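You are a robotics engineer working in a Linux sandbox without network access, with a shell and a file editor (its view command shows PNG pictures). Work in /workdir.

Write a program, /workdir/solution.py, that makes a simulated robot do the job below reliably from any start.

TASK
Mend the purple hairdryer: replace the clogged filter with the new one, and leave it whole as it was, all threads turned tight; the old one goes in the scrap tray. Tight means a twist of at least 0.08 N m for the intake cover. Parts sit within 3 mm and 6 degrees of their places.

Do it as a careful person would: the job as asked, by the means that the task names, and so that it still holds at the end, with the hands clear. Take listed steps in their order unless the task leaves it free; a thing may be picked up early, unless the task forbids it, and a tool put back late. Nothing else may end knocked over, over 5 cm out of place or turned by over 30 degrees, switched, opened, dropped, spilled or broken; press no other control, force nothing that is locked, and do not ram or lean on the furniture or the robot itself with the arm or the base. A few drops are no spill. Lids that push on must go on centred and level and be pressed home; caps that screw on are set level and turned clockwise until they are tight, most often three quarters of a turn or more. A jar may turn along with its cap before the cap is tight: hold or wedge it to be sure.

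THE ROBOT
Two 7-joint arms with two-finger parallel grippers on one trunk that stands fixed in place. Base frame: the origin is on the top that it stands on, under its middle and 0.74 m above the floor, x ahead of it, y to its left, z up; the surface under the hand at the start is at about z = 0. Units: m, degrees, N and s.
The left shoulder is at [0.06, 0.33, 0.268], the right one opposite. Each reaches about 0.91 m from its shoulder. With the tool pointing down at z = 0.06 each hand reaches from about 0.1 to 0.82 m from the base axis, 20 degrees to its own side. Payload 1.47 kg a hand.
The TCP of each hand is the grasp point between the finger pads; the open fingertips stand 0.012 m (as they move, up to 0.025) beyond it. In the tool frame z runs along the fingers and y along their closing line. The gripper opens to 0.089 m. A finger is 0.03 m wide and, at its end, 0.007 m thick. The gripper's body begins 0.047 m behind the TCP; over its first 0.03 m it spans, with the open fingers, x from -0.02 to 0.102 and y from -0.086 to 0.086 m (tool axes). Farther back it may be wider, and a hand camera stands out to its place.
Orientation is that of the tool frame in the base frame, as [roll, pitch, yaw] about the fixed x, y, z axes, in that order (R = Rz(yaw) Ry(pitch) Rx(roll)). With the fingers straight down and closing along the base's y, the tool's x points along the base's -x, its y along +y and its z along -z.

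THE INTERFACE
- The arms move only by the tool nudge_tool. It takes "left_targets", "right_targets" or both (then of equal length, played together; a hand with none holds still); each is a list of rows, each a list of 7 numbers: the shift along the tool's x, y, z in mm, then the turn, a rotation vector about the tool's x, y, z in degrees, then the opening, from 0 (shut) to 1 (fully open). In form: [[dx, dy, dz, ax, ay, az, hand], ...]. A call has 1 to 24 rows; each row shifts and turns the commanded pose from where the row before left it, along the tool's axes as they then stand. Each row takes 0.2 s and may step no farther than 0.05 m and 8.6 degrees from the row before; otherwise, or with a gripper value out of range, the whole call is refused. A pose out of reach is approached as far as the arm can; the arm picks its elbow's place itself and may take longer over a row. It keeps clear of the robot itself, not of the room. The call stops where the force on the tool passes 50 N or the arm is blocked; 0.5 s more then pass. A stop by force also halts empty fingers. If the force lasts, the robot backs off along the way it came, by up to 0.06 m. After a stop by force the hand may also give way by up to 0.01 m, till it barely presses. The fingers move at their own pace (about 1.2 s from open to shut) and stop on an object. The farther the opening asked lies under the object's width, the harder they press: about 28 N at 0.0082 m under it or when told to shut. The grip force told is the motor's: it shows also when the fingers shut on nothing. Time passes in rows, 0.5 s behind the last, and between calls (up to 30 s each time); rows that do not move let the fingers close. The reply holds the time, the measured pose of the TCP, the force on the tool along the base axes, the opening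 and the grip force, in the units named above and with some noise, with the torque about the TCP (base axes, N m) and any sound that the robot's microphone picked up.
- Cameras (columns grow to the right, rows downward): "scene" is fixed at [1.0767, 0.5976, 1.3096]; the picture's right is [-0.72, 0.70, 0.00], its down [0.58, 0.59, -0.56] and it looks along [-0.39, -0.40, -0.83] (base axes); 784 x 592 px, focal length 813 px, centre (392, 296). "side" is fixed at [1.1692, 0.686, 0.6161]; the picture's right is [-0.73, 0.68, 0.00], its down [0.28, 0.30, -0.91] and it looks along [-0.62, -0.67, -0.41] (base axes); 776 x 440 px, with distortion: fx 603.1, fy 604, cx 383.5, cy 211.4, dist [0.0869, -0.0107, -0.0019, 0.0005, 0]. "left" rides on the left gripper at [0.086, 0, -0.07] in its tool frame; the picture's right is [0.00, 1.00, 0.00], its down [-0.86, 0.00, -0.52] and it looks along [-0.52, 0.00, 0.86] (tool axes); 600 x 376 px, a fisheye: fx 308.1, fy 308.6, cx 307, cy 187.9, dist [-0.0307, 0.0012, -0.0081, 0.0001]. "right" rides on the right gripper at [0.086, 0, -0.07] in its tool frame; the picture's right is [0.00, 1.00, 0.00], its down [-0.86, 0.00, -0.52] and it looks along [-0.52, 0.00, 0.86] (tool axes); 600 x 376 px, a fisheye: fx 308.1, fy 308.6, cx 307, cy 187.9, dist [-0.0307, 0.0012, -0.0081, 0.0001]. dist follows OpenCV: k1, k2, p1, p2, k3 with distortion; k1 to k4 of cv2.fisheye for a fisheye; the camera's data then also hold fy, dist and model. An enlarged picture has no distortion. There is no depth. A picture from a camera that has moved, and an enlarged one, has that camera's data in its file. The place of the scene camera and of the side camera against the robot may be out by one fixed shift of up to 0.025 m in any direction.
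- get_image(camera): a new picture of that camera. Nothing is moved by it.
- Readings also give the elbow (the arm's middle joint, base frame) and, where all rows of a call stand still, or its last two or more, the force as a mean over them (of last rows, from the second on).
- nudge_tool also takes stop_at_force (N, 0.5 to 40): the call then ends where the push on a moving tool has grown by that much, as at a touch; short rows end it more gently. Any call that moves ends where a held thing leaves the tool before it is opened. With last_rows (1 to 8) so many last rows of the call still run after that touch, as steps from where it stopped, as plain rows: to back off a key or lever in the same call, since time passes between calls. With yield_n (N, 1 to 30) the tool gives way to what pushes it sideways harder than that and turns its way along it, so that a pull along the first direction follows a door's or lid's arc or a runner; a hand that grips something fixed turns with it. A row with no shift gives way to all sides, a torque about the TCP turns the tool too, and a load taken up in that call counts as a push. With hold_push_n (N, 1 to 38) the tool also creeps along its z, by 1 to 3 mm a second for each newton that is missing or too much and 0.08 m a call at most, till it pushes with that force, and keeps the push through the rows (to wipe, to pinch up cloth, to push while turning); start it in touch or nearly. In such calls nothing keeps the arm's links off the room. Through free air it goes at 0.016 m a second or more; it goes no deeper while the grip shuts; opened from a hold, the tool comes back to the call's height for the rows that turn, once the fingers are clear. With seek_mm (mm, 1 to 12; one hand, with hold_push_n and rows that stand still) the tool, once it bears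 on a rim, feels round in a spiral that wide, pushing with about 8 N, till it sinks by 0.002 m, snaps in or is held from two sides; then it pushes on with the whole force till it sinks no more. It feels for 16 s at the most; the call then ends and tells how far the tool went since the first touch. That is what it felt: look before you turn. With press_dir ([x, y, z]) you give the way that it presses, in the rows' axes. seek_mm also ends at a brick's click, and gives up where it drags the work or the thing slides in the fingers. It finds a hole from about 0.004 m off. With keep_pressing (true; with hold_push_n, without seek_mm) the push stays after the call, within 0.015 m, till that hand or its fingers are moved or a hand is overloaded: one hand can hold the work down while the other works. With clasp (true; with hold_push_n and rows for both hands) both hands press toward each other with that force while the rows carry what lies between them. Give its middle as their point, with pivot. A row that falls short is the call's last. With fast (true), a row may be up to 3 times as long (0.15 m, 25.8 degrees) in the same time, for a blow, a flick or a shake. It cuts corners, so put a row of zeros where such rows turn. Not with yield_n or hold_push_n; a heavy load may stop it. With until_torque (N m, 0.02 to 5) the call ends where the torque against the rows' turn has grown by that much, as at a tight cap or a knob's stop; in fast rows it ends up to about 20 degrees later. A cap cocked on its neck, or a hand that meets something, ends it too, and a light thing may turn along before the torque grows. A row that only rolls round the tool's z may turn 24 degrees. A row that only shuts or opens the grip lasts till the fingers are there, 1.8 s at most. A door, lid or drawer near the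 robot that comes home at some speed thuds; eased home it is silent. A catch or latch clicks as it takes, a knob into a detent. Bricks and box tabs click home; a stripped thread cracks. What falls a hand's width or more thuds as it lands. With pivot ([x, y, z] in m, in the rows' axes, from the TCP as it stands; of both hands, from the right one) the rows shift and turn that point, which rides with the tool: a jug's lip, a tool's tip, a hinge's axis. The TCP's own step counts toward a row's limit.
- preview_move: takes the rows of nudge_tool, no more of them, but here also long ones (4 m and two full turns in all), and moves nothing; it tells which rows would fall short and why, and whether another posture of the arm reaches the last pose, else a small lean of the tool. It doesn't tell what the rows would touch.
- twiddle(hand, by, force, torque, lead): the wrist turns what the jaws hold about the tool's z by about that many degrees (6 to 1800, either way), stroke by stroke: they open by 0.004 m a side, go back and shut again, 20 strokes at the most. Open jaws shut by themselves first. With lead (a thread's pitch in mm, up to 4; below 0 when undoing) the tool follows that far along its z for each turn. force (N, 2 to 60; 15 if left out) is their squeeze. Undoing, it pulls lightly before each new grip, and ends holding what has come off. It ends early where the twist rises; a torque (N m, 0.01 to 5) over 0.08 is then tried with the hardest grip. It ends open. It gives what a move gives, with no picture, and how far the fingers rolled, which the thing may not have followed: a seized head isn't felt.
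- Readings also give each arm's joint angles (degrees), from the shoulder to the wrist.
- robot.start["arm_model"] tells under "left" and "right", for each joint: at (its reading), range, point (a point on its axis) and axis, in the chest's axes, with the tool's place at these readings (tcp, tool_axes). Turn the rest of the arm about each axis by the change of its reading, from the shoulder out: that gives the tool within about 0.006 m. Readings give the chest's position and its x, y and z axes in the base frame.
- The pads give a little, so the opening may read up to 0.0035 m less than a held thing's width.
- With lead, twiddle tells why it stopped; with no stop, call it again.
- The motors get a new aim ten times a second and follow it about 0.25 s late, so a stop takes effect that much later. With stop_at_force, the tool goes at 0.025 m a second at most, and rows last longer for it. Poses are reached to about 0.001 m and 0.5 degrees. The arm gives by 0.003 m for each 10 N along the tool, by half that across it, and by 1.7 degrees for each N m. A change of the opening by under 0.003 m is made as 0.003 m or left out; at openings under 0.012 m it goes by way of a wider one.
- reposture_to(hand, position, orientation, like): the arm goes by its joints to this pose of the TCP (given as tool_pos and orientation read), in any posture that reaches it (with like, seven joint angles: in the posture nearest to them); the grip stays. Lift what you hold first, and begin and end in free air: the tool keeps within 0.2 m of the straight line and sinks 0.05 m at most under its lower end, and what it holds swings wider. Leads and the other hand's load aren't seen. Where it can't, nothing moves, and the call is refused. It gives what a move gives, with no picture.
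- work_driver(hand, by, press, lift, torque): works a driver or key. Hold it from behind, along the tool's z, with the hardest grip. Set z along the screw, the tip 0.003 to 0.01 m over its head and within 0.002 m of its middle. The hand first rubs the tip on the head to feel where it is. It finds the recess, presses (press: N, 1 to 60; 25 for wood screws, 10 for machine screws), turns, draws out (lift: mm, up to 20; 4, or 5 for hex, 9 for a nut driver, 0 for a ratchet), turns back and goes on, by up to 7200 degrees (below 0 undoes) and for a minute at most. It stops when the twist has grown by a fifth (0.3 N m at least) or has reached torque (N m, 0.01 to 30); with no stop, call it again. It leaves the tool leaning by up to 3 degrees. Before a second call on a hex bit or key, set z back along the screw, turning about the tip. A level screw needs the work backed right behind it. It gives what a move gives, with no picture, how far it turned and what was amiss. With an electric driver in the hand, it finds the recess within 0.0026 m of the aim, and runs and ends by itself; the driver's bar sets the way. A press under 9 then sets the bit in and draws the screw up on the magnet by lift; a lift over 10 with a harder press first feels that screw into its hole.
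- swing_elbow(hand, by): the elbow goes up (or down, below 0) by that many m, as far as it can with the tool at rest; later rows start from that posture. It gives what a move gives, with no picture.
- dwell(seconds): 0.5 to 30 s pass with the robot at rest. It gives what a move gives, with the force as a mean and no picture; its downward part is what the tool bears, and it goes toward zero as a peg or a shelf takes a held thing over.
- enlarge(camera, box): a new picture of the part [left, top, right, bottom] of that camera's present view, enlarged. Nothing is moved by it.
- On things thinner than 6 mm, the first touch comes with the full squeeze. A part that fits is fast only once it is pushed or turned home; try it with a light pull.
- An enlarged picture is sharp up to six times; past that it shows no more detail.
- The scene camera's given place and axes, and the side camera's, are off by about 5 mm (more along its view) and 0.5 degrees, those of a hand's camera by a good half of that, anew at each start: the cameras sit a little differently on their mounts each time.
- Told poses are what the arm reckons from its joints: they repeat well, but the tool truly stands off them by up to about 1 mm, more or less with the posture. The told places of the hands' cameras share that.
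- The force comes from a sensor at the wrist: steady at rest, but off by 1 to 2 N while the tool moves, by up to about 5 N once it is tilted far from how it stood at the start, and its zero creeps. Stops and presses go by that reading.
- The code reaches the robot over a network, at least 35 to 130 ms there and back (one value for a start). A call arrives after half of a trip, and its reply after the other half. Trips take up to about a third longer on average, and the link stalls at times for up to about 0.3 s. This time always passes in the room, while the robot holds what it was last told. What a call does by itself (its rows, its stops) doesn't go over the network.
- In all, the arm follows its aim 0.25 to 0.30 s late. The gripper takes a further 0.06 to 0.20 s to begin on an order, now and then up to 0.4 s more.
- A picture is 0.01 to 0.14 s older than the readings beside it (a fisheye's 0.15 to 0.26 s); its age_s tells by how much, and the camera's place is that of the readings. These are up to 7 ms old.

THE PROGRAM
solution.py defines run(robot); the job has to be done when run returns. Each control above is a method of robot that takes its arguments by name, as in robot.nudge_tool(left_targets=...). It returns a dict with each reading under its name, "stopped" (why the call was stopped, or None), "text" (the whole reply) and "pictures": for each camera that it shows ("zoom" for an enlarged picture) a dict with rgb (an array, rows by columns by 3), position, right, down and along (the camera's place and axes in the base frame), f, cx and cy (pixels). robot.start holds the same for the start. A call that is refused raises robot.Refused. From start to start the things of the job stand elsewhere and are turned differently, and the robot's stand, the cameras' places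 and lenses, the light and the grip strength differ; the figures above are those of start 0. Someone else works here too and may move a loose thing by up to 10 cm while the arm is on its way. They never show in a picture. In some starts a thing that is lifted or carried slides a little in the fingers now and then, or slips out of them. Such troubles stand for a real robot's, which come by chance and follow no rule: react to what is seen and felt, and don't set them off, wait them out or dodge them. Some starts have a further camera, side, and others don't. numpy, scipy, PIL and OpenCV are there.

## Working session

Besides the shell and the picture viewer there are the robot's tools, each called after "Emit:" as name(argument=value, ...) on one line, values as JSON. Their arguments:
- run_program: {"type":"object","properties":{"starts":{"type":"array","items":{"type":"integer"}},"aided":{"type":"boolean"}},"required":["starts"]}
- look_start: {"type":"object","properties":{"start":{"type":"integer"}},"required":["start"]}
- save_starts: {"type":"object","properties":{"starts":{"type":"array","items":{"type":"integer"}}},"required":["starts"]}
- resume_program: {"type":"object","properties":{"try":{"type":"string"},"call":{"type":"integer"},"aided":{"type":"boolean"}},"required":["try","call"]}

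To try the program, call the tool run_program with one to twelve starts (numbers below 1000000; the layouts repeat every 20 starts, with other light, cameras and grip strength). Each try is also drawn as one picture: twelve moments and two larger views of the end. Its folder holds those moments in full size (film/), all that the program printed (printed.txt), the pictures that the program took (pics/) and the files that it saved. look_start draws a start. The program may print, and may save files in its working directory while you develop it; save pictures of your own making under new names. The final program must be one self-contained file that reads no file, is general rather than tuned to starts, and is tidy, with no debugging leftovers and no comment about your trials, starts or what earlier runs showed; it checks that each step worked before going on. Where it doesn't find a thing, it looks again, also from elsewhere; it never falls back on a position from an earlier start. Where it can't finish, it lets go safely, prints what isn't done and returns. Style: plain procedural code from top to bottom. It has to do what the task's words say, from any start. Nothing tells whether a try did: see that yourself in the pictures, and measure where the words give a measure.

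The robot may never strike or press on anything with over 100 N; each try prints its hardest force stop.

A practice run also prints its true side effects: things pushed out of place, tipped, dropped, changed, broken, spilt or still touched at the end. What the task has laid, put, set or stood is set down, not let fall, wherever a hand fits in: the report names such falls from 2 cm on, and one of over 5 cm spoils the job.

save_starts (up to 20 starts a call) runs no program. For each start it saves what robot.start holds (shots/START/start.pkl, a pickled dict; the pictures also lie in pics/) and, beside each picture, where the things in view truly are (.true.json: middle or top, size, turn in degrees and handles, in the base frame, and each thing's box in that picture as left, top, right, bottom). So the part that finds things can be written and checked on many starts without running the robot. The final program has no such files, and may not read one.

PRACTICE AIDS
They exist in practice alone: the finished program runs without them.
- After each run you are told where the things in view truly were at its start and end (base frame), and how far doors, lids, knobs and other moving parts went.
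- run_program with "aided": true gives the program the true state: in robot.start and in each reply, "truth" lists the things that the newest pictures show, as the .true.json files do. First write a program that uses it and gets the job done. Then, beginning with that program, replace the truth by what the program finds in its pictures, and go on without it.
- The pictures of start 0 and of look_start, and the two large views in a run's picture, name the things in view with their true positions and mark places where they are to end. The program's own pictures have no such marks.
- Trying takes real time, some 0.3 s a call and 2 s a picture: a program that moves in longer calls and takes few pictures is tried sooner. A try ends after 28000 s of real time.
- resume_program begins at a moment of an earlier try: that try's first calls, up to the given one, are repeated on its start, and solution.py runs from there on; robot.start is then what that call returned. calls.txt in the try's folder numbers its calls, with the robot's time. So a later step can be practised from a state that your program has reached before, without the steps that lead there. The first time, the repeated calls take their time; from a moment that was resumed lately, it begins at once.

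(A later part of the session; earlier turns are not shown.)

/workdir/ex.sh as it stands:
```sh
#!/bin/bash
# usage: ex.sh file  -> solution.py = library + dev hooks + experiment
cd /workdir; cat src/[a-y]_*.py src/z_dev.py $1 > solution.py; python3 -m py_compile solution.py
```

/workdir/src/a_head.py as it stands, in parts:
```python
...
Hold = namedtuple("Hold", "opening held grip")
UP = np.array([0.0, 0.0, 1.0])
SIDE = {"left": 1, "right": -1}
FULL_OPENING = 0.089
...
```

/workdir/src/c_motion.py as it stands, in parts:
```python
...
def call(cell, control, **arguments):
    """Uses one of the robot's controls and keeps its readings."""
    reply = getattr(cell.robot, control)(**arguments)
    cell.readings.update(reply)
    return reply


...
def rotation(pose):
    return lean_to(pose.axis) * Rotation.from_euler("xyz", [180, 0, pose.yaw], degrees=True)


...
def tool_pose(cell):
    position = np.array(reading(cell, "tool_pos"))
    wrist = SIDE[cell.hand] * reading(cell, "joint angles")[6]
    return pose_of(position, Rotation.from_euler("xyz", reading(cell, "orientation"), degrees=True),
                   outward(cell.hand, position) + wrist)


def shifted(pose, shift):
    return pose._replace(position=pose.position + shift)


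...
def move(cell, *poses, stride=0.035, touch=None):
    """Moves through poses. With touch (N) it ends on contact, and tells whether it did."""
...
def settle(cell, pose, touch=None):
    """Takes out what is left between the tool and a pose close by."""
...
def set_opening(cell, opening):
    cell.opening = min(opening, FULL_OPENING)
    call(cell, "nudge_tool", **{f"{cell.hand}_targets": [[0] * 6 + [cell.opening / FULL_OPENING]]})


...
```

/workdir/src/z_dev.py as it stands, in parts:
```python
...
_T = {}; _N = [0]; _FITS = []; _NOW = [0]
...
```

Emit:
run_program(starts=[17,18,100,101,102,103,104,105,106,107,108,109], aided=true)

```text
start 17: the program ran to its end; ended at 455 s after 289 calls; force stops 0; side effects: none; picture: runs/029_start17/film.png
truly, at the start (base frame, m): new filter middle [0.694, 0.079, 0.021], turned 180.0 degrees; intake cover middle [0.553, 0.064, 0.173], turned 180.0 degrees; scrap top [0.16, 0.165, 0.004], turned -157.0 degrees; purple hairdryer middle [0.492, 0.064, 0.093], turned 180.0 degrees; scrap tray middle [0.16, 0.165, 0.012], turned -157.0 degrees
truly, at the end (base frame, m): new filter middle [0.694, 0.079, 0.021], turned 180.0 degrees; lint screen middle [0.46, -0.116, 0.014], turned -118.0 degrees; intake cover middle [0.571, -0.069, 0.024], turned 95.0 degrees; clogged filter middle [0.385, 0.049, 0.028], turned 72.0 degrees; scrap top [0.16, 0.165, 0.004], turned -157.0 degrees
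truly, parts that move: pink mailer left front ear turns from 90 (shut) to 0 (open) degrees: -0 at the start, -0 to -0 on the way, -0 at the end; pink mailer front wall turns from 90 (shut) to 0 (open) degrees: 0 at the start, 0 to 0 on the way, 0 at the end; pink mailer right front ear turns from 90 (shut) to 0 (open) degrees: -0 at the start, -0 to -0 on the way, -0 at the end

start 18: the program ran to its end; ended at 501 s after 345 calls; force stops 0; side effects: none; picture: runs/029_start18/film.png
truly, at the start (base frame, m): new filter middle [0.694, 0.079, 0.021], turned 180.0 degrees; intake cover middle [0.553, 0.064, 0.173], turned 180.0 degrees; scrap top [0.172, 0.156, 0.004], turned 174.0 degrees; purple hairdryer middle [0.492, 0.064, 0.093], turned 180.0 degrees; dryer holder middle [0.509, 0.064, 0.07], turned 180.0 degrees; dryer service board middle [0.584, -0.031, 0.004], turned 180.0 degrees; scrap tray middle [0.172, 0.156, 0.012], turned 174.0 degrees
truly, at the end (base frame, m): new filter middle [0.553, 0.064, 0.169], turned 172.0 degrees; lint screen middle [0.552, 0.064, 0.178], turned -176.0 degrees; intake cover middle [0.553, 0.064, 0.173], turned 67.0 degrees; clogged filter middle [0.172, 0.157, 0.017], turned -141.0 degrees; scrap top [0.172, 0.156, 0.004], turned 174.0 degrees

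start 100: the program ran to its end; ended at 467 s after 290 calls; force stops 0; side effects: none; picture: runs/029_start100/film.png
truly, at the start (base frame, m): new filter middle [0.694, 0.079, 0.021], turned 180.0 degrees; intake cover middle [0.553, 0.064, 0.173], turned 180.0 degrees; scrap top [0.149, 0.096, 0.004], turned 154.0 degrees; purple hairdryer middle [0.491, 0.064, 0.093], turned 180.0 degrees; dryer holder middle [0.509, 0.064, 0.07], turned -180.0 degrees
truly, at the end (base frame, m): new filter middle [0.553, 0.063, 0.169], turned 173.0 degrees; lint screen middle [0.552, 0.063, 0.178], turned -179.0 degrees; intake cover middle [0.553, 0.064, 0.173], turned 136.0 degrees; clogged filter middle [0.15, 0.096, 0.017], turned 141.0 degrees; scrap top [0.149, 0.096, 0.004], turned 154.0 degrees

start 101: the program ran to its end; ended at 435 s after 279 calls; force stops 0; side effects: none; picture: runs/029_start101/film.png
truly, at the start (base frame, m): new filter middle [0.694, 0.079, 0.021], turned 180.0 degrees; intake cover middle [0.553, 0.064, 0.173], turned 180.0 degrees; scrap top [0.179, 0.1, 0.004], turned 171.0 degrees; purple hairdryer middle [0.491, 0.064, 0.093], turned 180.0 degrees; dryer holder middle [0.509, 0.064, 0.07], turned -180.0 degrees; scrap tray middle [0.179, 0.1, 0.012], turned 171.0 degrees; dryer service board middle [0.584, -0.031, 0.004], turned -180.0 degrees
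truly, at the end (base frame, m): new filter middle [0.553, 0.063, 0.169], turned 173.0 degrees; lint screen middle [0.553, 0.063, 0.178], turned -178.0 degrees; intake cover middle [0.553, 0.064, 0.173], turned 140.0 degrees; clogged filter middle [0.18, 0.1, 0.017], turned 147.0 degrees; scrap top [0.179, 0.1, 0.004], turned 171.0 degrees

start 102: the program ran to its end; ended at 301 s after 210 calls; force stops 0; side effects: none; picture: runs/029_start102/film.png
truly, at the start (base frame, m): new filter middle [0.476, -0.223, 0.021], turned 135.0 degrees; intake cover middle [0.366, -0.133, 0.173], turned 135.0 degrees; scrap top [0.076, 0.161, 0.004], turned 139.0 degrees; purple hairdryer middle [0.322, -0.09, 0.093], turned 135.0 degrees; dryer holder middle [0.335, -0.102, 0.07], turned 135.0 degrees; dryer service board middle [0.321, -0.223, 0.004], turned 135.0 degrees
truly, at the end (base frame, m): new filter middle [0.476, -0.223, 0.021], turned 135.0 degrees; lint screen middle [0.403, -0.251, 0.032], turned 89.0 degrees; intake cover middle [0.365, -0.286, 0.024], turned -3.0 degrees; clogged filter middle [0.395, -0.247, 0.03], turned 89.0 degrees; scrap top [0.076, 0.161, 0.004], turned 139.0 degrees; dryer leaflet middle [0.29, -0.572, 0.133], turned 135.0 degrees

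start 103: the program ran to its end; ended at 633 s after 394 calls; force stops 0; side effects: none; picture: runs/029_start103/film.png
truly, at the start (base frame, m): new filter middle [0.694, 0.079, 0.021], turned 180.0 degrees; intake cover middle [0.553, 0.064, 0.173], turned 180.0 degrees; scrap top [0.153, 0.135, 0.004], turned -149.0 degrees; purple hairdryer middle [0.491, 0.064, 0.093], turned 180.0 degrees; dryer holder middle [0.509, 0.064, 0.07], turned -180.0 degrees; scrap tray middle [0.153, 0.135, 0.012], turned -149.0 degrees
truly, at the end (base frame, m): new filter middle [0.554, 0.064, 0.169], turned 173.0 degrees; lint screen middle [0.553, 0.065, 0.178], turned 14.0 degrees; intake cover middle [0.553, 0.064, 0.173], turned 93.0 degrees; clogged filter middle [0.153, 0.134, 0.017], turned 30.0 degrees; scrap top [0.153, 0.135, 0.004], turned -149.0 degrees

start 104: the program ran to its end; ended at 445 s after 287 calls; force stops 0; side effects: none; picture: runs/029_start104/film.png
truly, at the start (base frame, m): new filter middle [0.511, -0.187, 0.021], turned 135.0 degrees; intake cover middle [0.401, -0.098, 0.173], turned 135.0 degrees; scrap top [0.087, 0.121, 0.004], turned 118.0 degrees; purple hairdryer middle [0.358, -0.055, 0.093], turned 135.0 degrees; dryer service board middle [0.356, -0.187, 0.004], turned 135.0 degrees; dryer holder middle [0.37, -0.067, 0.07], turned 135.0 degrees
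truly, at the end (base frame, m): new filter middle [0.402, -0.098, 0.169], turned 145.0 degrees; intake cover middle [0.402, -0.098, 0.173], turned 142.0 degrees; clogged filter middle [0.088, 0.12, 0.017], turned -172.0 degrees; scrap top [0.087, 0.121, 0.004], turned 118.0 degrees; dryer leaflet middle [0.326, -0.537, 0.133], turned 135.0 degrees

start 105: the program ran to its end; ended at 450 s after 282 calls; force stops 0; side effects: none; picture: runs/029_start105/film.png
truly, at the start (base frame, m): new filter middle [0.694, 0.079, 0.021], turned 180.0 degrees; intake cover middle [0.553, 0.064, 0.173], turned 180.0 degrees; scrap top [0.158, 0.095, 0.004], turned 144.0 degrees; purple hairdryer middle [0.491, 0.064, 0.093], turned 180.0 degrees; dryer holder middle [0.509, 0.064, 0.07], turned -180.0 degrees; dryer service board middle [0.584, -0.031, 0.004], turned -180.0 degrees
truly, at the end (base frame, m): new filter middle [0.553, 0.064, 0.169], turned -173.0 degrees; lint screen middle [0.553, 0.063, 0.178], turned 68.0 degrees; intake cover middle [0.553, 0.064, 0.173], turned 134.0 degrees; clogged filter middle [0.159, 0.094, 0.017], turned 139.0 degrees; scrap top [0.158, 0.095, 0.004], turned 144.0 degrees

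start 106: the program ran to its end; ended at 476 s after 285 calls; force stops 0; side effects: none; picture: runs/029_start106/film.png
truly, at the start (base frame, m): new filter middle [0.547, -0.223, 0.021], turned 135.0 degrees; intake cover middle [0.436, -0.133, 0.173], turned 135.0 degrees; scrap top [0.099, 0.122, 0.004], turned 162.0 degrees; purple hairdryer middle [0.393, -0.09, 0.093], turned 135.0 degrees; dryer holder middle [0.405, -0.102, 0.07], turned 135.0 degrees; dryer service board middle [0.391, -0.223, 0.004], turned 135.0 degrees
truly, at the end (base frame, m): new filter middle [0.436, -0.133, 0.169], turned 150.0 degrees; intake cover middle [0.436, -0.133, 0.173], turned 43.0 degrees; clogged filter middle [0.099, 0.12, 0.017], turned -173.0 degrees; scrap top [0.099, 0.122, 0.004], turned 162.0 degrees; dryer leaflet middle [0.396, -0.609, 0.133], turned 135.0 degrees
truly, parts that move: pink mailer left inner wall turns from 90 (shut) to 0 (open) degrees: 0 at the start, 0 to 0 on the way, 0 at the end; pink mailer left outer wall turns from 90 (shut) to 0 (open) degrees: -0 at the start, -0 to -0 on the way, -0 at the end; pink mailer left front ear turns from 90 (shut) to 0 (open) degrees: -0 at the start, -0 to -0 on the way, -0 at the end; pink mailer right inner wall turns from 90 (shut) to 0 (open) degrees: 0 at the start, 0 to 0 on the way, 0 at the end; pink mailer right outer wall turns from 90 (shut) to 0 (open) degrees: 0 at the start, 0 to 0 on the way, 0 at the end; pink mailer right front ear turns from 90 (shut) to 0 (open) degrees: -0 at the start, -0 to -0 on the way, -0 at the end; pink mailer front wall turns from 90 (shut) to 0 (open) degrees: 0 at the start, 0 to 0 on the way, 0 at the end

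start 107: the program ran to its end; ended at 487 s after 312 calls; force stops 0; side effects: none; picture: runs/029_start107/film.png
truly, at the start (base frame, m): new filter middle [0.511, -0.258, 0.021], turned 135.0 degrees; intake cover middle [0.401, -0.169, 0.173], turned 135.0 degrees; scrap top [0.161, 0.142, 0.004], turned 157.0 degrees; purple hairdryer middle [0.358, -0.125, 0.093], turned 135.0 degrees; dryer service board middle [0.356, -0.258, 0.004], turned 135.0 degrees; dryer holder middle [0.37, -0.138, 0.07], turned 135.0 degrees; dryer leaflet middle [0.32, -0.613, 0.133], turned 135.0 degrees; scrap tray middle [0.161, 0.142, 0.012], turned 157.0 degrees
truly, at the end (base frame, m): new filter middle [0.402, -0.169, 0.169], turned 151.0 degrees; intake cover middle [0.401, -0.169, 0.173], turned 140.0 degrees; clogged filter middle [0.161, 0.14, 0.017], turned -172.0 degrees; scrap top [0.161, 0.142, 0.004], turned 157.0 degrees; dryer leaflet middle [0.32, -0.613, 0.133], turned 135.0 degrees; purple hairdryer middle [0.358, -0.126, 0.093], turned 135.0 degrees

start 108: the program ran to its end; ended at 455 s after 281 calls; force stops 0; side effects: none; picture: runs/029_start108/film.png
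truly, at the start (base frame, m): new filter middle [0.694, 0.079, 0.021], turned 180.0 degrees; intake cover middle [0.553, 0.064, 0.173], turned 180.0 degrees; scrap top [0.158, -0.005, 0.004], turned -153.0 degrees; purple hairdryer middle [0.492, 0.064, 0.093], turned 180.0 degrees; dryer holder middle [0.509, 0.064, 0.07], turned 180.0 degrees; scrap tray middle [0.158, -0.005, 0.012], turned -153.0 degrees
truly, at the end (base frame, m): new filter middle [0.553, 0.064, 0.169], turned 173.0 degrees; lint screen middle [0.552, 0.064, 0.178], turned 83.0 degrees; intake cover middle [0.553, 0.065, 0.173], turned 140.0 degrees; clogged filter middle [0.16, -0.004, 0.017], turned 135.0 degrees; scrap top [0.158, -0.005, 0.004], turned -153.0 degrees

start 109: the program ran to its end; ended at 510 s after 317 calls; force stops 0; side effects: none; picture: runs/029_start109/film.png
truly, at the start (base frame, m): new filter middle [0.476, -0.223, 0.021], turned 135.0 degrees; intake cover middle [0.366, -0.133, 0.173], turned 135.0 degrees; scrap top [0.064, 0.14, 0.004], turned 119.0 degrees; purple hairdryer middle [0.322, -0.09, 0.093], turned 135.0 degrees; dryer holder middle [0.335, -0.102, 0.07], turned 135.0 degrees
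truly, at the end (base frame, m): new filter middle [0.365, -0.132, 0.169], turned 154.0 degrees; intake cover middle [0.366, -0.133, 0.173], turned 102.0 degrees; clogged filter middle [0.064, 0.14, 0.017], turned -138.0 degrees; scrap top [0.064, 0.14, 0.004], turned 119.0 degrees; dryer leaflet middle [0.287, -0.58, 0.133], turned 135.0 degrees
```

```bash
cd /workdir && cat > sm.sh <<'EOF'
#!/bin/bash
# summary of runs: only the unusual lines
for d in "$@"; do echo "== $d"; grep -E "trying|Stopped|Not done|while|Error|error|PULL|heard|None T|None  |RIGHT|lowered (intake|lint|new).* (1[6-9][0-9].[0-9 ]|18[0-9]. *)\] *([5-9]|[1-3][0-9])\." $d/printed.txt | grep -v preview | sed -E 's/\[[-0-9., ]*\] F.* w [0-9.]+//' | cut -c1-${W:-150} | uniq -f2 -c | cut -c5- | head -${H:-14}; done
EOF
./sm.sh runs/029_start*
```

```text
== runs/029_start100
== runs/029_start101
== runs/029_start102
  1     # 127 nudge_tool right  ['heard: thud', 'stopped in row 7 (right hand): the held thing left the tool; the commanded pose is now the measured one']
  1   trying again: the right hand was stopped: stopped in row 7 (right hand): the held thing left the tool; the commanded pose is now the measured one
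  1     131 223s lint screen None T [403, -251, 32] tilt 79 0.3s
  3     137 226s lint screen None T [403, -251, 32] tilt 79 0.2s
  2     153 248s lint screen None T [403, -251, 32] tilt 79 0.3s
  1     159 254s lint screen None T [403, -251, 32] tilt 79 0.2s
  3     167 260s lint screen None T [403, -251, 32] tilt 79 0.3s
  1     184 278s lint screen None T [403, -251, 32] tilt 79 0.2s
  4     187 281s lint screen None T [403, -251, 32] tilt 79 0.3s
  1 Stopped, because the lint screen is nowhere to be seen.
  1 Not done: lift off the lint screen; lay the clogged filter in the scrap tray; put in the new filter; put back the lint screen; screw the intake cover 
== runs/029_start103
  1     PULL APART 127
  1     PULLED 139
  1     333 517s intake cover None T [551, -119, 24] tilt 0 0.5s
  1   trying again: the intake cover is no longer where it was
  1     338 523s intake cover None T [551, -119, 24] tilt 0 0.6s
== runs/029_start104
== runs/029_start105
== runs/029_start106
== runs/029_start107
  1     lowered intake cover [ 403.1 -169.3  188.9] 10.4
  1     lowered intake cover [ 404.3 -169.3  188.9] 11.3
  1     lowered intake cover [ 401.9 -169.3  188.9] 10.0
  1     lowered intake cover [ 403.7 -168.2  188.9] 11.1
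== runs/029_start108
== runs/029_start109
  1     lowered intake cover [ 364.6 -134.3  187.9] 10.6
  1     lowered intake cover [ 365.8 -134.3  187.9] 11.1
  1     lowered intake cover [ 363.4 -134.3  187.9] 11.2
  1     lowered intake cover [ 365.2 -133.2  187.9] 25.1
== runs/029_start17
  1     # 113 nudge_tool right  ['heard: thud', 'stopped in row 5 (right hand): the held thing left the tool; the commanded pose is now the measured one']
  1   trying again: the right hand was stopped: stopped in row 5 (right hand): the held thing left the tool; the commanded pose is now the measured one
  1     117 195s lint screen None T [632, -38, 30] tilt 0 0.3s
  1     PULL APART 144
  1     PULLED 155
  1     # 207 nudge_tool right  ['heard: thud', 'stopped in row 9 (right hand): the held thing left the tool; the commanded pose is now the measured one']
  1   trying again: the right hand was stopped: stopped in row 9 (right hand): the held thing left the tool; the commanded pose is now the measured one
  2     211 342s clogged filter None T [385, 49, 28] tilt 90 0.7s
  1     222 359s clogged filter None T [385, 49, 28] tilt 90 0.9s
  1     225 363s clogged filter None T [385, 49, 28] tilt 90 0.8s
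  1     234 374s clogged filter None T [385, 49, 28] tilt 90 1.0s
  1     238 383s clogged filter None T [385, 49, 28] tilt 90 0.9s
  2     241 385s clogged filter None T [385, 49, 28] tilt 90 1.0s
  7     253 403s clogged filter None T [385, 49, 28] tilt 90 0.8s
== runs/029_start18
  1     176 282s new filter None T [769, 65, 21] tilt 0 0.5s
  1   trying again: the new filter is no longer where it was
  1     181 288s new filter None T [769, 65, 21] tilt 0 0.6s
```

```bash
cd /workdir && for s in 17 102; do grep -v preview runs/029_start$s/printed.txt | grep -v '^$' | grep -B4 -A3 "held thing left the tool; the commanded pose is now the measured one'" | cut -c1-150; done; ls runs/029_start102/pics | grep png | tail -42 | tr '\n' ' '; cat mont.py
```

```text
Done: unscrew the intake cover
    100 178s lint screen [554.2  64.9 184.2] tilt 0.5 n 89 q 0.97 T [553, 64, 178] tilt 0 err [1.2 0.9 0.2] 0.2s
    103 180s lint screen [553.6  65.4 183.7] tilt 0.6 n 90 q 0.99 T [553, 64, 178] tilt 0 err [ 0.6  1.4 -0.3] 0.1s
    107 185s lint screen [553.6  65.  183.7] tilt 0.5 n 90 q 0.99 T [553, 64, 178] tilt 0 err [ 0.6  1.  -0.3] 0.1s
    # 113 nudge_tool right [0.5536, 0.0654, 0.2651] F [0.2, -0.1, 0.3] T [0.01, 0.05, -0.01] w 0.04 ['heard: thud', 'stopped in row 5 (right hand): th
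  trying again: the right hand was stopped: stopped in row 5 (right hand): the held thing left the tool; the commanded pose is now the measured one
    117 195s lint screen None T [632, -38, 30] tilt 0 0.3s
    123 198s lint screen [633.5 -36.8  35.5] tilt 1.9 n 75 q 0.77 T [632, -38, 30] tilt 0 err [ 1.5  1.2 -0.5] 0.5s
--
Done: lift off the lint screen
    189 309s clogged filter [352.5 -48.9  34.6] tilt 0.1 n 263 q 0.80 T [352, -48, 21] tilt 180 err [ 0.5 -0.9  0.6] 0.3s
    196 324s clogged filter [354.  -46.8  34.5] tilt 0.3 n 278 q 0.87 T [352, -48, 21] tilt 180 err [2.  1.2 0.5] 0.2s
    200 329s clogged filter [353.7 -46.8  33.7] tilt 0.2 n 271 q 0.83 T [352, -48, 21] tilt 180 err [ 1.7  1.2 -0.3] 0.2s
    # 207 nudge_tool right [0.1976, 0.1248, 0.2707] F [0.6, 0.0, -0.1] T [0.01, 0.08, -0.02] w 0.0333 ['heard: thud', 'stopped in row 9 (right hand): 
  trying again: the right hand was stopped: stopped in row 9 (right hand): the held thing left the tool; the commanded pose is now the measured one
    211 342s clogged filter None T [385, 49, 28] tilt 90 0.7s
    218 351s clogged filter None T [385, 49, 28] tilt 90 0.7s
Done: unscrew the intake cover
    114 205s lint screen [ 365.2 -137.3  183.5] tilt 0.9 n 90 q 0.99 T [366, -136, 178] tilt 0 err [-0.8 -1.3 -0.5] 0.1s
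    117 207s lint screen [ 365.1 -136.8  183.4] tilt 0.6 n 90 q 0.99 T [366, -136, 178] tilt 0 err [-0.9 -0.8 -0.6] 0.1s
    121 212s lint screen [ 364.  -135.7  184.4] tilt 0.8 n 66 q 0.56 T [366, -136, 178] tilt 0 err [-2.   0.3  0.4] 0.4s
    # 127 nudge_tool right [0.3643, -0.1357, 0.2701] F [-0.1, 0.0, 0.1] T [0.0, -0.02, 0.0] w 0.04 ['heard: thud', 'stopped in row 7 (right hand): the
  trying again: the right hand was stopped: stopped in row 7 (right hand): the held thing left the tool; the commanded pose is now the measured one
    131 223s lint screen None T [403, -251, 32] tilt 79 0.3s
    137 226s lint screen None T [403, -251, 32] tilt 79 0.2s
085_side.png 094_right.png 097_zoom.png 101_zoom.png 105_zoom.png 115_right.png 116_zoom.png 119_zoom.png 129_zoom.png 132_zoom.png 136_zoom.png 140_zoom.png 151_zoom.png 152_right.png 153_scene.png 154_side.png 157_zoom.png 160_zoom.png 163_zoom.png 169_left.png 170_scene.png 171_side.png 174_zoom.png 177_zoom.png 180_zoom.png 183_left.png 184_scene.png 185_side.png 188_zoom.png 193_zoom.png 196_zoom.png 200_left.png 201_scene.png 202_side.png 206_zoom.png 209_zoom.png 212_zoom.png 216_right.png 217_scene.png 218_side.png 221_zoom.png 231_zoom.png import sys
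from PIL import Image, ImageDraw
out=sys.argv[1]; cols=int(sys.argv[2]); sc=float(sys.argv[3]); fs=sys.argv[4:]
ims=[Image.open(f).convert('RGB') for f in fs]
ims=[m.resize((int(m.width*sc),int(m.height*sc)),Image.LANCZOS) for m in ims]
w=max(m.width for m in ims);h=max(m.height for m in ims)
W=Image.new('RGB',(w*cols,h*((len(ims)+cols-1)//cols)))
for i,m in enumerate(ims):
    ImageDraw.Draw(m).text((3,3),'/'.join(fs[i].split('/')[-3:]),fill=(255,255,0))
    W.paste(m,((i%cols)*w,(i//cols)*h))
W.save(out)
```

```bash
cd /workdir && ls runs/029_start17/pics | grep png | tail -32 | tr '\n' ' '; r=runs/029_start102/pics; q=runs/029_start17/pics; python3 mont.py m.png 3 0.85 $r/152_right.png $r/153_scene.png $r/154_side.png $(ls $q/*_right.png | tail -2 | head -1) $(ls $q/*_scene.png | tail -1) $(ls $q/*_left.png | tail -1)
```

```text
229_zoom.png 240_zoom.png 241_right.png 242_scene.png 243_side.png 247_zoom.png 251_zoom.png 255_zoom.png 259_left.png 260_scene.png 261_side.png 264_zoom.png 268_zoom.png 271_zoom.png 276_left.png 277_scene.png 278_side.png 281_zoom.png 284_zoom.png 288_zoom.png 293_left.png 294_scene.png 295_side.png 299_zoom.png 302_zoom.png 305_zoom.png 308_right.png 309_scene.png 310_side.png 313_zoom.png 316_zoom.png 319_zoom.png 
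```

View /workdir/m.png

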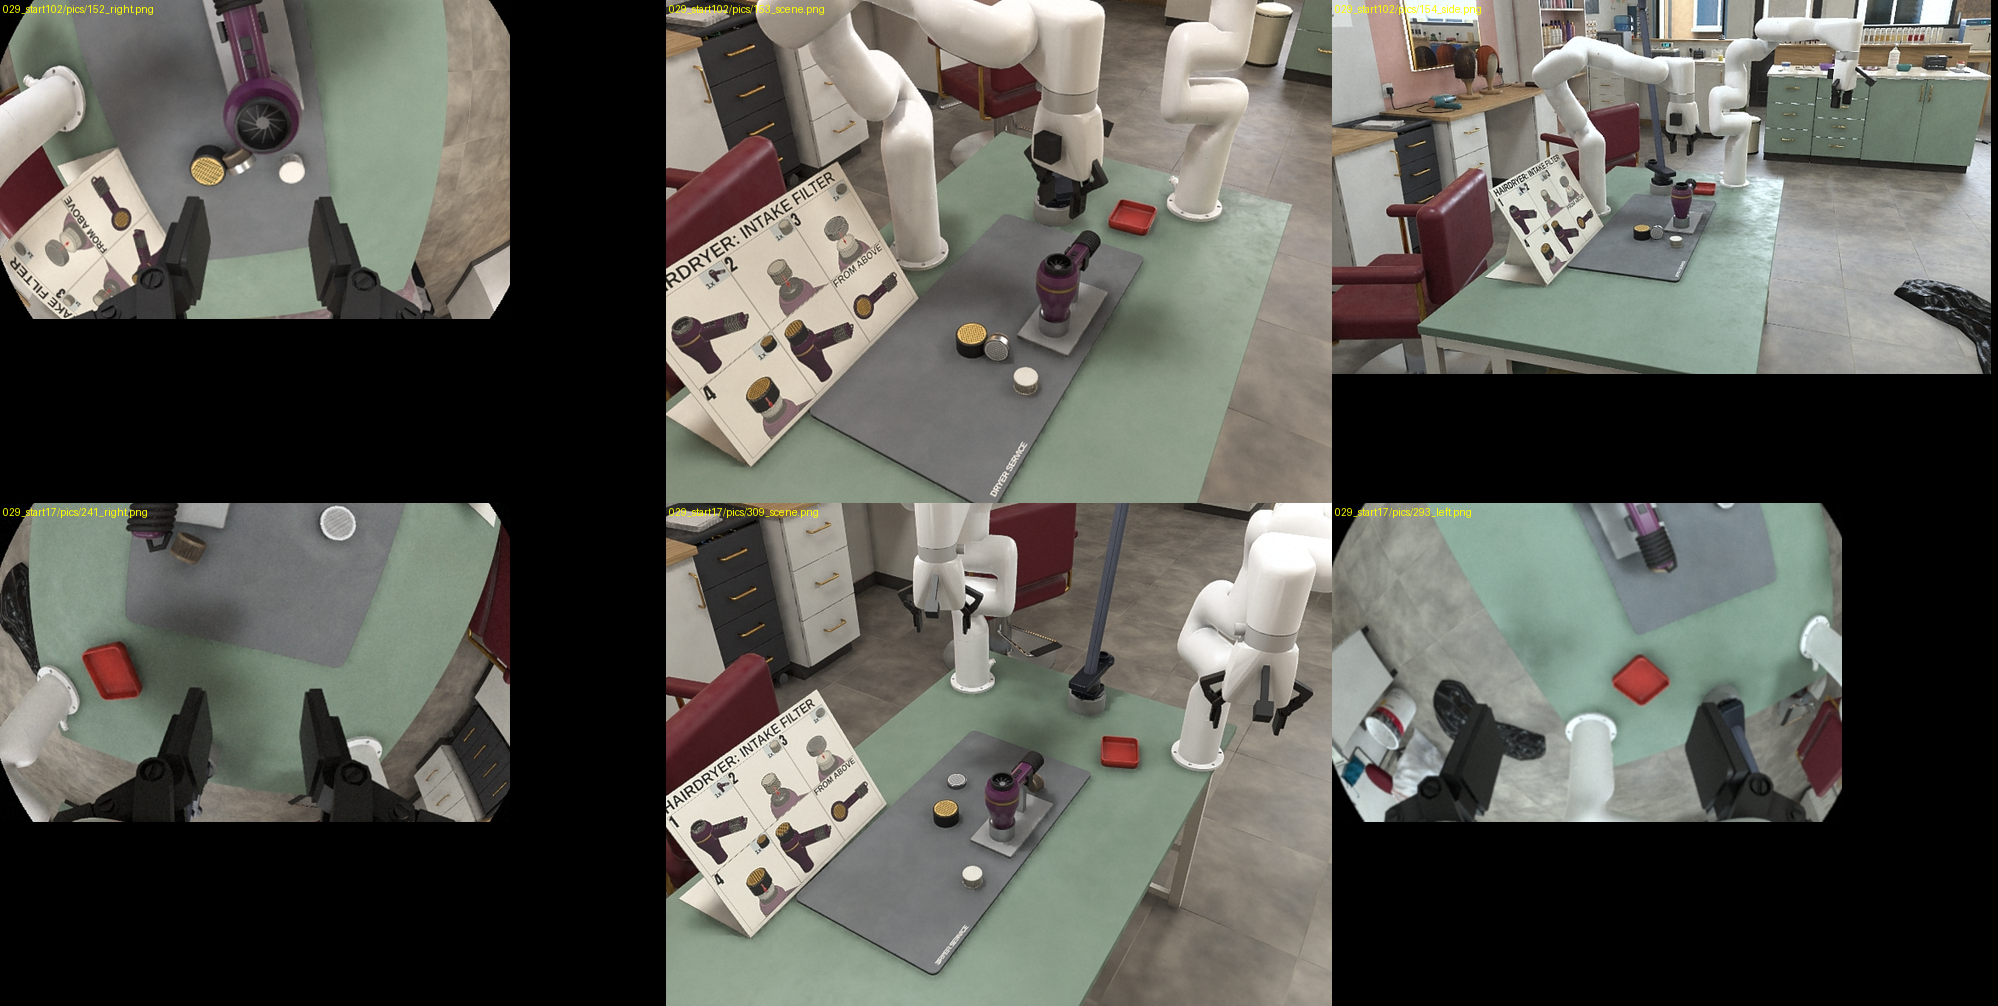

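```bash
cd /workdir && ls runs/029_start103; sed -n 108,116p runs/029_start103/calls.txt | cut -c1-260; for d in runs/02[0289]_start*; do s=$(grep -c "PULL APART" $d/printed.txt); l=$(grep -c "left the tool; the commanded pose is now the measured one'" $d/printed.txt); echo "$d pull=$s slips=$l $(awk '/Done: unscrew/{p=1} p&&/lint screen/{n++; if(n==3){print; exit}}' $d/printed.txt | sed -E 's/.*q ([0-9.]+).*err/q \1 err/')" "$(grep -B1 "left the tool; the commanded pose is now the measured one'" $d/printed.txt | grep -oE "s (intake|lint|clogged|new)|\] F" | tr -d '\n' | sed 's/\] F/;/g')" $(grep "left the tool; the commanded pose is now the measured one'" $d/printed.txt | grep -oE "[0-9.]+\] F|row [0-9]+" | tr '\n' ' '); done
```

```text
calls.txt
film
film.png
fits.pkl
pics
printed.txt
solution.py
108 200.7 s nudge_tool
109 201.8 s dwell
110 201.8 s enlarge
111 202.8 s nudge_tool
112 203.6 s nudge_tool
113 204.6 s nudge_tool
114 206.5 s nudge_tool
115 209.5 s nudge_tool
116 211.5 s nudge_tool
runs/020_start1 pull=0 slips=1 q 0.99 err [-1.5 -0.6 -0.2] 0.1s s new; 0.2014] F row 1
runs/020_start2 pull=0 slips=0 q 0.61 err [-1.3  1.3  0.3] 0.4s 
runs/020_start3 pull=0 slips=0 q 0.98 err [ 0.3 -0.2 -0.7] 0.1s 
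runs/020_start4 pull=0 slips=0 q 0.99 err [ 0.4 -0.9 -0.7] 0.1s 
runs/020_start6 pull=0 slips=0 q 0.99 err [-0.   0.3 -0.6] 0.1s 
runs/020_start7 pull=0 slips=0 q 0.99 err [-0.4 -0.5 -0.3] 0.1s 
runs/022_start10 pull=0 slips=1 q 0.99 err [ 0.  -0.8 -0.8] 0.1s s new; 0.2966] F row 6
runs/022_start11 pull=0 slips=0 q 0.99 err [-0.   0.7 -0.8] 0.1s 
runs/022_start12 pull=0 slips=0 q 0.53 err [2.5 0.9 1.7] 0.4s 
runs/022_start13 pull=0 slips=0 q 0.60 err [-0.4  0.9  0.5] 0.4s 
runs/022_start14 pull=0 slips=0 q 0.53 err [-1.6  1.4  2.1] 0.4s 
runs/022_start15 pull=0 slips=1 q 0.99 err [ 1.2  0.1 -1.2] 0.1s s lint; 0.2702] F row 7
runs/022_start3 pull=0 slips=0 q 0.99 err [-0.8 -0.2 -0.5] 0.1s 
runs/022_start5 pull=0 slips=0 q 0.99 err [ 0.2 -0.1 -0.8] 0.1s 
runs/022_start8 pull=0 slips=1 q 0.99 err [-0.5 -0.8 -0.7] 0.1s s new; 0.2135] F row 9
runs/022_start9 pull=0 slips=1 q 0.61 err [ 0.  -0.7  0.5] 0.4s s lint; 0.2698] F row 6
runs/028_start15 pull=0 slips=0 q 0.99 err [ 1.1  0.4 -1.1] 0.1s 
runs/028_start16 pull=0 slips=0 q 0.99 err [-0.2 -0.4 -0.4] 0.1s 
runs/028_start17 pull=1 slips=0 q 0.99 err [ 1.   1.  -0.4] 0.1s 
runs/028_start18 pull=1 slips=0 q 0.99 err [ 0.  -0.1 -0.7] 0.1s 
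runs/028_start19 pull=0 slips=0 q 0.99 err [-0.3  0.9 -0.7] 0.1s 
runs/028_start9 pull=0 slips=0 q 0.55 err [ 1.6 -0.3  1.6] 0.4s 
runs/029_start100 pull=0 slips=0 q 0.99 err [-0.5  0.2 -0.6] 0.1s 
runs/029_start101 pull=0 slips=0 q 0.99 err [-0.2 -0.  -1.5] 0.2s 
runs/029_start102 pull=0 slips=1 q 0.56 err [-2.   0.3  0.4] 0.4s s lint; 0.2701] F row 7
runs/029_start103 pull=1 slips=0 q 0.99 err [-0.6 -0.1 -0.8] 0.1s 
runs/029_start104 pull=0 slips=0 q 0.59 err [-2.5  1.3  1.5] 0.4s 
runs/029_start105 pull=0 slips=0 q 0.99 err [-0.7  0.1 -0.4] 0.1s 
runs/029_start106 pull=0 slips=0 q 0.60 err [-0.   1.  -0.6] 0.4s 
runs/029_start107 pull=0 slips=0 q 0.64 err [ 0.5 -0.4  1. ] 0.4s 
runs/029_start108 pull=0 slips=0 q 0.99 err [ 0.1  0.4 -0.4] 0.1s 
runs/029_start109 pull=0 slips=0 q 0.42 err [-0.4 -0.5  0. ] 0.5s 
runs/029_start17 pull=1 slips=2 q 0.99 err [ 0.6  1.  -0.3] 0.1s s lint;s clogged; 0.2651] F row 5 0.2707] F row 9
runs/029_start18 pull=0 slips=0 q 0.99 err [ 0.5  0.4 -0.6] 0.2s 
```

```bash
cd /workdir && grep -n "lint screen" runs/029_start103/printed.txt | head -4 | cut -c1-150; cat > e0.py <<'EOF'
def mkcell(robot, hand, opening, held=None):
    cell = SimpleNamespace(robot=robot, readings=dict(robot.start), hand=hand, opening=opening, held=held, grip=None, idle=Hold(FULL_OPENING,None,None),
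        mount_error={hand: np.zeros(6) for hand in SIDE}, seen={}, survey=[], intake=None, handle=None, tray=None)
    call(cell,'dwell',seconds=0.5); return cell
def state(cell, tag, names=('lint screen','clogged filter')):
    r=call(cell,'dwell',seconds=0.5); h=cell.hand
    cell.robot.enlarge(camera=h, box=[200,120,420,340])
    print('OFF',tag, 1000*tool_pose(cell).position, r[h+'_ft_force'], r[h+'_wrist_torque'], r[h+'_gripper_width'], r[h+'_grasp_force'], *[(_T[n]['centre'],_T[n]['tilt']) if n in _T and _T[n]['n']==_N[0] else None for n in names])
EOF
cat e0.py > e1.py; cat >> e1.py <<'EOF'
def _run(robot):
    hand=min(SIDE,key=lambda h: robot.start[h+'_tool_pos'][2])
    cell = mkcell(robot,hand,0.0705); state(cell,'around')
    set_opening(cell,0.0405); state(cell,'shut')
    now=tool_pose(cell)
    for d in (0.002,0.004,0.008,0.016,0.03):
        move(cell, shifted(now,d*UP), stride=0.002); state(cell,d)
EOF
./ex.sh e1.py
```

```text
30:    103 195s lint screen [551.7  63.7 183.7] tilt 0.7 n 89 q 0.98 T [552, 64, 178] tilt 0 err [-0.3 -0.3 -0.3] 0.2s
31:    106 197s lint screen [551.3  65.3 183.6] tilt 0.6 n 90 q 0.99 T [552, 64, 178] tilt 0 err [-0.7  1.3 -0.4] 0.2s
32:    110 202s lint screen [551.4  63.9 183.2] tilt 0.4 n 90 q 0.99 T [552, 64, 178] tilt 0 err [-0.6 -0.1 -0.8] 0.1s
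33:    120 214s lint screen [ 616.9 -116.1  247.8] tilt 7.7 n 90 q 0.99 T [618, -115, 243] tilt 8 err [-1.1 -1.1 -4.2] 0.2s
```

Emit:
resume_program(try="runs/029_start103", call=111, aided=true)

```text
start 103: the program ran to its end; ended at 223 s after 21 calls; force stops 0; side effects: dr screen is still touched; picture: runs/030_start103/film.png
truly, at the start (base frame, m): new filter middle [0.694, 0.079, 0.021], turned 180.0 degrees; intake cover middle [0.553, 0.064, 0.173], turned 180.0 degrees; scrap top [0.153, 0.135, 0.004], turned -149.0 degrees; purple hairdryer middle [0.491, 0.064, 0.093], turned 180.0 degrees; dryer holder middle [0.509, 0.064, 0.07], turned -180.0 degrees; scrap tray middle [0.153, 0.135, 0.012], turned -149.0 degrees
truly, at the end (base frame, m): new filter middle [0.694, 0.079, 0.021], turned -180.0 degrees; lint screen middle [0.552, 0.065, 0.208], turned -179.0 degrees; intake cover middle [0.494, -0.072, 0.024], turned -111.0 degrees; clogged filter middle [0.553, 0.064, 0.169], turned -179.0 degrees; scrap top [0.153, 0.135, 0.004], turned -149.0 degrees; purple hairdryer middle [0.491, 0.064, 0.093], turned -179.0 degrees; dryer holder middle [0.509, 0.064, 0.07], turned -180.0 degrees; dryer service board middle [0.584, -0.031, 0.004], turned -180.0 degrees
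```

```bash
cd /workdir && grep OFF runs/030_start103/printed.txt | cut -c1-220; cat e0.py > e1.py; cat >> e1.py <<'EOF'
def _run(robot):
    hand=min(SIDE,key=lambda h: robot.start[h+'_tool_pos'][2])
    cell = SimpleNamespace(robot=robot, readings=dict(robot.start), hand=hand, opening=0.0405)
    state(cell,'after lift')
    now=tool_pose(cell)
    for d in (0.01,0.03):
        move(cell, shifted(now,d*UP), stride=0.002); state(cell,d)
EOF
./ex.sh e1.py
```

```text
OFF around [551.8  64.4 196.1] [-0.4, -0.7, 0.3] [0.1, -0.06, 0.0] 0.0703 0.0 ([0.552, 0.064, 0.178], 0) ([0.553, 0.064, 0.169], 0)
OFF shut [551.8  64.4 196.1] [-0.4, -0.8, 0.3] [0.11, -0.07, 0.0] 0.0456 17.5 ([0.552, 0.064, 0.178], 0) ([0.553, 0.064, 0.169], 0)
OFF 0.002 [551.9  64.3 198.1] [-0.2, -0.8, -0.1] [0.1, -0.03, 0.0] 0.0456 16.8 ([0.552, 0.064, 0.18], 0) ([0.553, 0.064, 0.169], 0)
OFF 0.004 [552.2  64.3 199.9] [-0.4, -0.6, -0.2] [0.09, -0.06, 0.0] 0.0456 18.0 ([0.552, 0.064, 0.182], 0) ([0.553, 0.064, 0.169], 0)
OFF 0.008 [551.6  64.3 204.3] [-0.2, -0.6, 0.0] [0.07, -0.03, 0.0] 0.0456 17.7 ([0.552, 0.064, 0.186], 0) ([0.553, 0.064, 0.169], 0)
OFF 0.016 [551.5  64.  211.8] [-0.2, -0.7, -0.1] [0.1, -0.04, -0.01] 0.0456 19.3 ([0.552, 0.064, 0.194], 0) ([0.553, 0.064, 0.169], 0)
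OFF 0.03 [551.8  65.  226.1] [-0.5, -0.9, -0.1] [0.12, -0.08, 0.0] 0.0456 19.6 ([0.552, 0.065, 0.208], 0) ([0.553, 0.064, 0.169], 0)
```

Emit:
resume_program(try="runs/029_start103", call=113, aided=true)

```text
start 103: the program ran to its end; ended at 213 s after 8 calls; force stops 0; side effects: dr screen is still touched; picture: runs/031_start103/film.png
truly, at the start (base frame, m): new filter middle [0.694, 0.079, 0.021], turned 180.0 degrees; intake cover middle [0.553, 0.064, 0.173], turned 180.0 degrees; scrap top [0.153, 0.135, 0.004], turned -149.0 degrees; purple hairdryer middle [0.491, 0.064, 0.093], turned 180.0 degrees; dryer holder middle [0.509, 0.064, 0.07], turned -180.0 degrees; scrap tray middle [0.153, 0.135, 0.012], turned -149.0 degrees
truly, at the end (base frame, m): new filter middle [0.694, 0.079, 0.021], turned -180.0 degrees; lint screen middle [0.551, 0.063, 0.206], turned -179.0 degrees; intake cover middle [0.494, -0.072, 0.024], turned -111.0 degrees; clogged filter middle [0.552, 0.064, 0.197], turned -179.0 degrees; scrap top [0.153, 0.135, 0.004], turned -149.0 degrees; purple hairdryer middle [0.491, 0.064, 0.093], turned -179.0 degrees; dryer holder middle [0.509, 0.064, 0.07], turned -180.0 degrees; dryer service board middle [0.584, -0.031, 0.004], turned -180.0 degrees
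```

```bash
cd /workdir && grep OFF runs/031_start103/printed.txt | cut -c1-220; sed -n 100,118p runs/029_start103/calls.txt | tr '\n' ';'
```

```text
OFF after lift [551.   63.9 196.5] [-0.4, -0.7, 0.0] [0.11, -0.06, 0.0] 0.0703 0.2 ([0.552, 0.064, 0.178], 0) ([0.553, 0.064, 0.169], 0)
OFF 0.01 [550.6  63.9 206.1] [-0.5, -0.7, -0.1] [0.1, -0.07, 0.0] 0.0456 17.7 ([0.551, 0.063, 0.185], 0) ([0.552, 0.064, 0.176], 0)
OFF 0.03 [550.9  63.9 226.9] [-0.4, -0.7, -0.3] [0.1, -0.06, 0.0] 0.0456 17.7 ([0.551, 0.063, 0.206], 1) ([0.552, 0.064, 0.197], 1)
100 192.8 s enlarge;101 193.0 s preview_move;102 195.2 s nudge_tool;103 195.2 s enlarge;104 195.5 s preview_move;105 196.9 s nudge_tool;106 197.0 s enlarge;107 198.3 s nudge_tool;108 200.7 s nudge_tool;109 201.8 s dwell;110 201.8 s enlarge;111 202.8 s nudge_tool;112 203.6 s nudge_tool;113 204.6 s nudge_tool;114 206.5 s nudge_tool;115 209.5 s nudge_tool;116 211.5 s nudge_tool;117 211.7 s preview_move;118 214.5 s nudge_tool;
```

```bash
cd /workdir && grep OFF runs/027_start15/printed.txt | cut -c1-170 | tail -13; grep -h "lowered lint screen.* 18[0-9]" runs/029_start*/printed.txt | awk '{print $NF}' | tr '\n' ' '; echo; grep -h "lowered new filter.* 18[0-9]" runs/029_start*/printed.txt | awk '{print $NF}' | tr '\n' ' '
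```

```text
OFF taker nearer filter ([0.421, -0.015, 0.36], 90) screen [0.42, -0.024, 0.36] 90 [1.7, -0.5, -2.2] 0.0598 0.0 [419.8  44.3 360.3] [ 65. -21. -51. 142.  87.  68. -40.]
OFF taker in filter ([0.421, -0.015, 0.36], 90) screen [0.42, -0.024, 0.36] 90 [1.7, -0.4, -1.9] 0.0598 0.1 [420.4  13.8 360.3] [ 67. -18. -50. 140.  92.  67. -41.]
OFF shut filter ([0.421, -0.015, 0.36], 90) screen [0.42, -0.024, 0.36] 90 [1.6, -0.3, -2.0] 0.0392 27.5 [420.4  13.9 360.3] [ 67. -18. -49. 140.  92.  67. -40.]
OFF 0 filter ([0.42, -0.014, 0.36], 90) screen [0.42, -0.023, 0.36] 90 [2.0, -3.0, -1.7] 0.0392 28.1 [419.7  15.2 360.4] [ 67. -18. -49. 140.  91.  67. -40.]
OFF 1 filter ([0.42, -0.013, 0.36], 90) screen [0.42, -0.022, 0.36] 90 [1.8, -4.4, -2.1] 0.0392 27.0 [420.   15.9 360.4] [ 67. -18. -50. 140.  91.  67. -40.]
OFF 2 filter ([0.419, -0.011, 0.36], 90) screen [0.419, -0.02, 0.36] 90 [2.4, -7.2, -2.2] 0.0392 27.6 [418.8  17.7 360.4] [ 67. -18. -49. 140.  91.  67. -40.]
OFF 3 filter ([0.42, -0.007, 0.36], 90) screen [0.42, -0.022, 0.36] 90 [2.1, -4.6, -2.0] 0.0392 27.7 [419.7  21.9 360. ] [ 66. -18. -50. 140.  90.  68. -40.]
OFF 4 filter ([0.421, -0.003, 0.36], 90) screen [0.42, -0.024, 0.36] 90 [1.7, -0.6, -2.0] 0.0392 27.5 [420.8  25.8 360. ] [ 66. -18. -50. 140.  90.  68. -40.]
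OFF 5 filter ([0.421, 0.0, 0.36], 90) screen [0.42, -0.024, 0.36] 90 [1.7, -0.7, -2.2] 0.0392 27.4 [420.5  28.3 360.1] [ 66. -19. -50. 140.  89.  68. -40.]
OFF 6 filter ([0.421, 0.002, 0.36], 90) screen [0.42, -0.024, 0.36] 90 [1.4, -0.7, -2.2] 0.0392 27.2 [420.1  30.7 360.2] [ 65. -19. -50. 141.  89.  68. -40.]
OFF 7 filter ([0.421, 0.005, 0.36], 90) screen [0.42, -0.024, 0.36] 90 [1.9, -0.6, -2.2] 0.0392 27.6 [420.6  33.7 359.8] [ 65. -19. -50. 141.  88.  68. -40.]
OFF 8 filter ([0.421, 0.007, 0.36], 90) screen [0.42, -0.024, 0.36] 90 [1.9, -0.8, -2.0] 0.0392 26.9 [420.4  35.6 359.9] [ 65. -19. -50. 141.  88.  68. -40.]
OFF 9 filter ([0.421, 0.009, 0.361], 90) screen [0.42, -0.024, 0.36] 90 [1.6, -0.5, -2.0] 0.0392 27.5 [420.8  38.2 360.8] [ 64. -20. -50. 141.  88.  68. -39.]
None None 4.9 None -0.4 None None -0.4 None None None 
None None None None None 0.0 3.6 None None None 
```

```bash
cd /workdir && cat e0.py > e1.py; cat >> e1.py <<'EOF'
def _run(robot):
    hand=min(SIDE,key=lambda h: robot.start[h+'_tool_pos'][2])
    cell = mkcell(robot,hand,0.0705)
    home=tool_pose(cell); R=rotation(home); print('OFF y', R.apply([0,1,0])*100)
    for dy in (0,0.5,-0.5,1,-1,1.5,-1.5,2,-2,3,-3):
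        p=shifted(home,R.apply([0,dy/1000,0])); move(cell,p); settle(cell,p)
        set_opening(cell,0.0405); state(cell,f'shut {dy}')
        move(cell, shifted(p,0.007*UP), stride=0.002); state(cell,'  up')
        if _T['clogged filter']['centre'][2]>0.173: break
        move(cell,p,stride=0.002); set_opening(cell,0.06)
EOF
./ex.sh e1.py
```

```text
(no output)
```

Emit:
resume_program(try="runs/029_start103", call=111, aided=true)

```text
start 103: the program ran to its end; ended at 225 s after 20 calls; force stops 0; side effects: dr screen is still touched; picture: runs/032_start103/film.png
truly, at the start (base frame, m): new filter middle [0.694, 0.079, 0.021], turned 180.0 degrees; intake cover middle [0.553, 0.064, 0.173], turned 180.0 degrees; scrap top [0.153, 0.135, 0.004], turned -149.0 degrees; purple hairdryer middle [0.491, 0.064, 0.093], turned 180.0 degrees; dryer holder middle [0.509, 0.064, 0.07], turned -180.0 degrees; scrap tray middle [0.153, 0.135, 0.012], turned -149.0 degrees
truly, at the end (base frame, m): new filter middle [0.694, 0.079, 0.021], turned -180.0 degrees; lint screen middle [0.552, 0.064, 0.184], turned -179.0 degrees; intake cover middle [0.494, -0.072, 0.024], turned -111.0 degrees; clogged filter middle [0.553, 0.065, 0.175], turned -179.0 degrees; scrap top [0.153, 0.135, 0.004], turned -149.0 degrees; purple hairdryer middle [0.491, 0.064, 0.093], turned -179.0 degrees; dryer holder middle [0.509, 0.064, 0.07], turned -180.0 degrees; dryer service board middle [0.584, -0.031, 0.004], turned -180.0 degrees; scrap tray middle [0.153, 0.135, 0.012], turned -149.0 degrees
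```

```bash
cd /workdir && grep OFF runs/032_start103/printed.txt | cut -c1-200
```

```text
OFF y [-78.  -62.5  -0.3]
OFF shut 0 [551.8  64.4 196.1] [-0.5, -0.8, 0.3] [0.1, -0.07, 0.0] 0.0456 17.9 ([0.552, 0.064, 0.178], 0) ([0.553, 0.064, 0.169], 0)
OFF   up [551.9  64.4 203.5] [-0.3, -0.9, -0.1] [0.11, -0.04, 0.0] 0.0456 16.8 ([0.552, 0.064, 0.186], 0) ([0.553, 0.064, 0.169], 0)
OFF shut 0.5 [551.1  63.3 196.6] [-0.5, -0.6, 0.2] [0.09, -0.08, 0.0] 0.0456 17.6 ([0.551, 0.063, 0.178], 0) ([0.552, 0.064, 0.169], 0)
OFF   up [551.8  64.4 202.7] [-0.4, -0.8, -0.1] [0.11, -0.07, 0.0] 0.0456 17.0 ([0.552, 0.064, 0.184], 0) ([0.553, 0.065, 0.175], 0)
```

```bash
cd /workdir && cat e0.py > e1.py; cat >> e1.py <<'EOF'
def _run(robot):
    hand=min(SIDE,key=lambda h: robot.start[h+'_tool_pos'][2])
    cell = mkcell(robot,hand,0.0705)
    home=tool_pose(cell); R=rotation(home); print('OFF y', R.apply([0,1,0])*100)
    for dy in (-0.5,-1,-1.5,-2,-2.5,-3,-4):
        p=shifted(home,R.apply([0,dy/1000,0])); move(cell,p); settle(cell,p)
        set_opening(cell,0.0405); state(cell,f'shut {1000*R.inv().apply(tool_pose(cell).position-home.position)}')
        move(cell, shifted(p,0.007*UP), stride=0.002); state(cell,'  up')
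        if _T['clogged filter']['centre'][2]>0.173: break
        move(cell,p,stride=0.002); set_opening(cell,0.06)
    move(cell, shifted(p,0.05*UP), stride=0.004); state(cell,'  high')
    robot.enlarge(camera=hand, box=[230,130,390,290])
EOF
./ex.sh e1.py
```

```text
(no output)
```

Emit:
resume_program(try="runs/029_start103", call=111, aided=true)

```text
start 103: the program ran to its end; ended at 243 s after 36 calls; force stops 0; side effects: dr screen is still touched; picture: runs/033_start103/film.png
truly, at the start (base frame, m): new filter middle [0.694, 0.079, 0.021], turned 180.0 degrees; intake cover middle [0.553, 0.064, 0.173], turned 180.0 degrees; scrap top [0.153, 0.135, 0.004], turned -149.0 degrees; purple hairdryer middle [0.491, 0.064, 0.093], turned 180.0 degrees; dryer holder middle [0.509, 0.064, 0.07], turned -180.0 degrees; scrap tray middle [0.153, 0.135, 0.012], turned -149.0 degrees
truly, at the end (base frame, m): new filter middle [0.694, 0.079, 0.021], turned -180.0 degrees; lint screen middle [0.554, 0.065, 0.227], turned -178.0 degrees; intake cover middle [0.494, -0.072, 0.024], turned -111.0 degrees; clogged filter middle [0.554, 0.064, 0.218], turned -179.0 degrees; scrap top [0.153, 0.135, 0.004], turned -149.0 degrees; purple hairdryer middle [0.491, 0.064, 0.093], turned -179.0 degrees; dryer holder middle [0.509, 0.064, 0.07], turned -180.0 degrees; dryer service board middle [0.584, -0.031, 0.004], turned -180.0 degrees
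```

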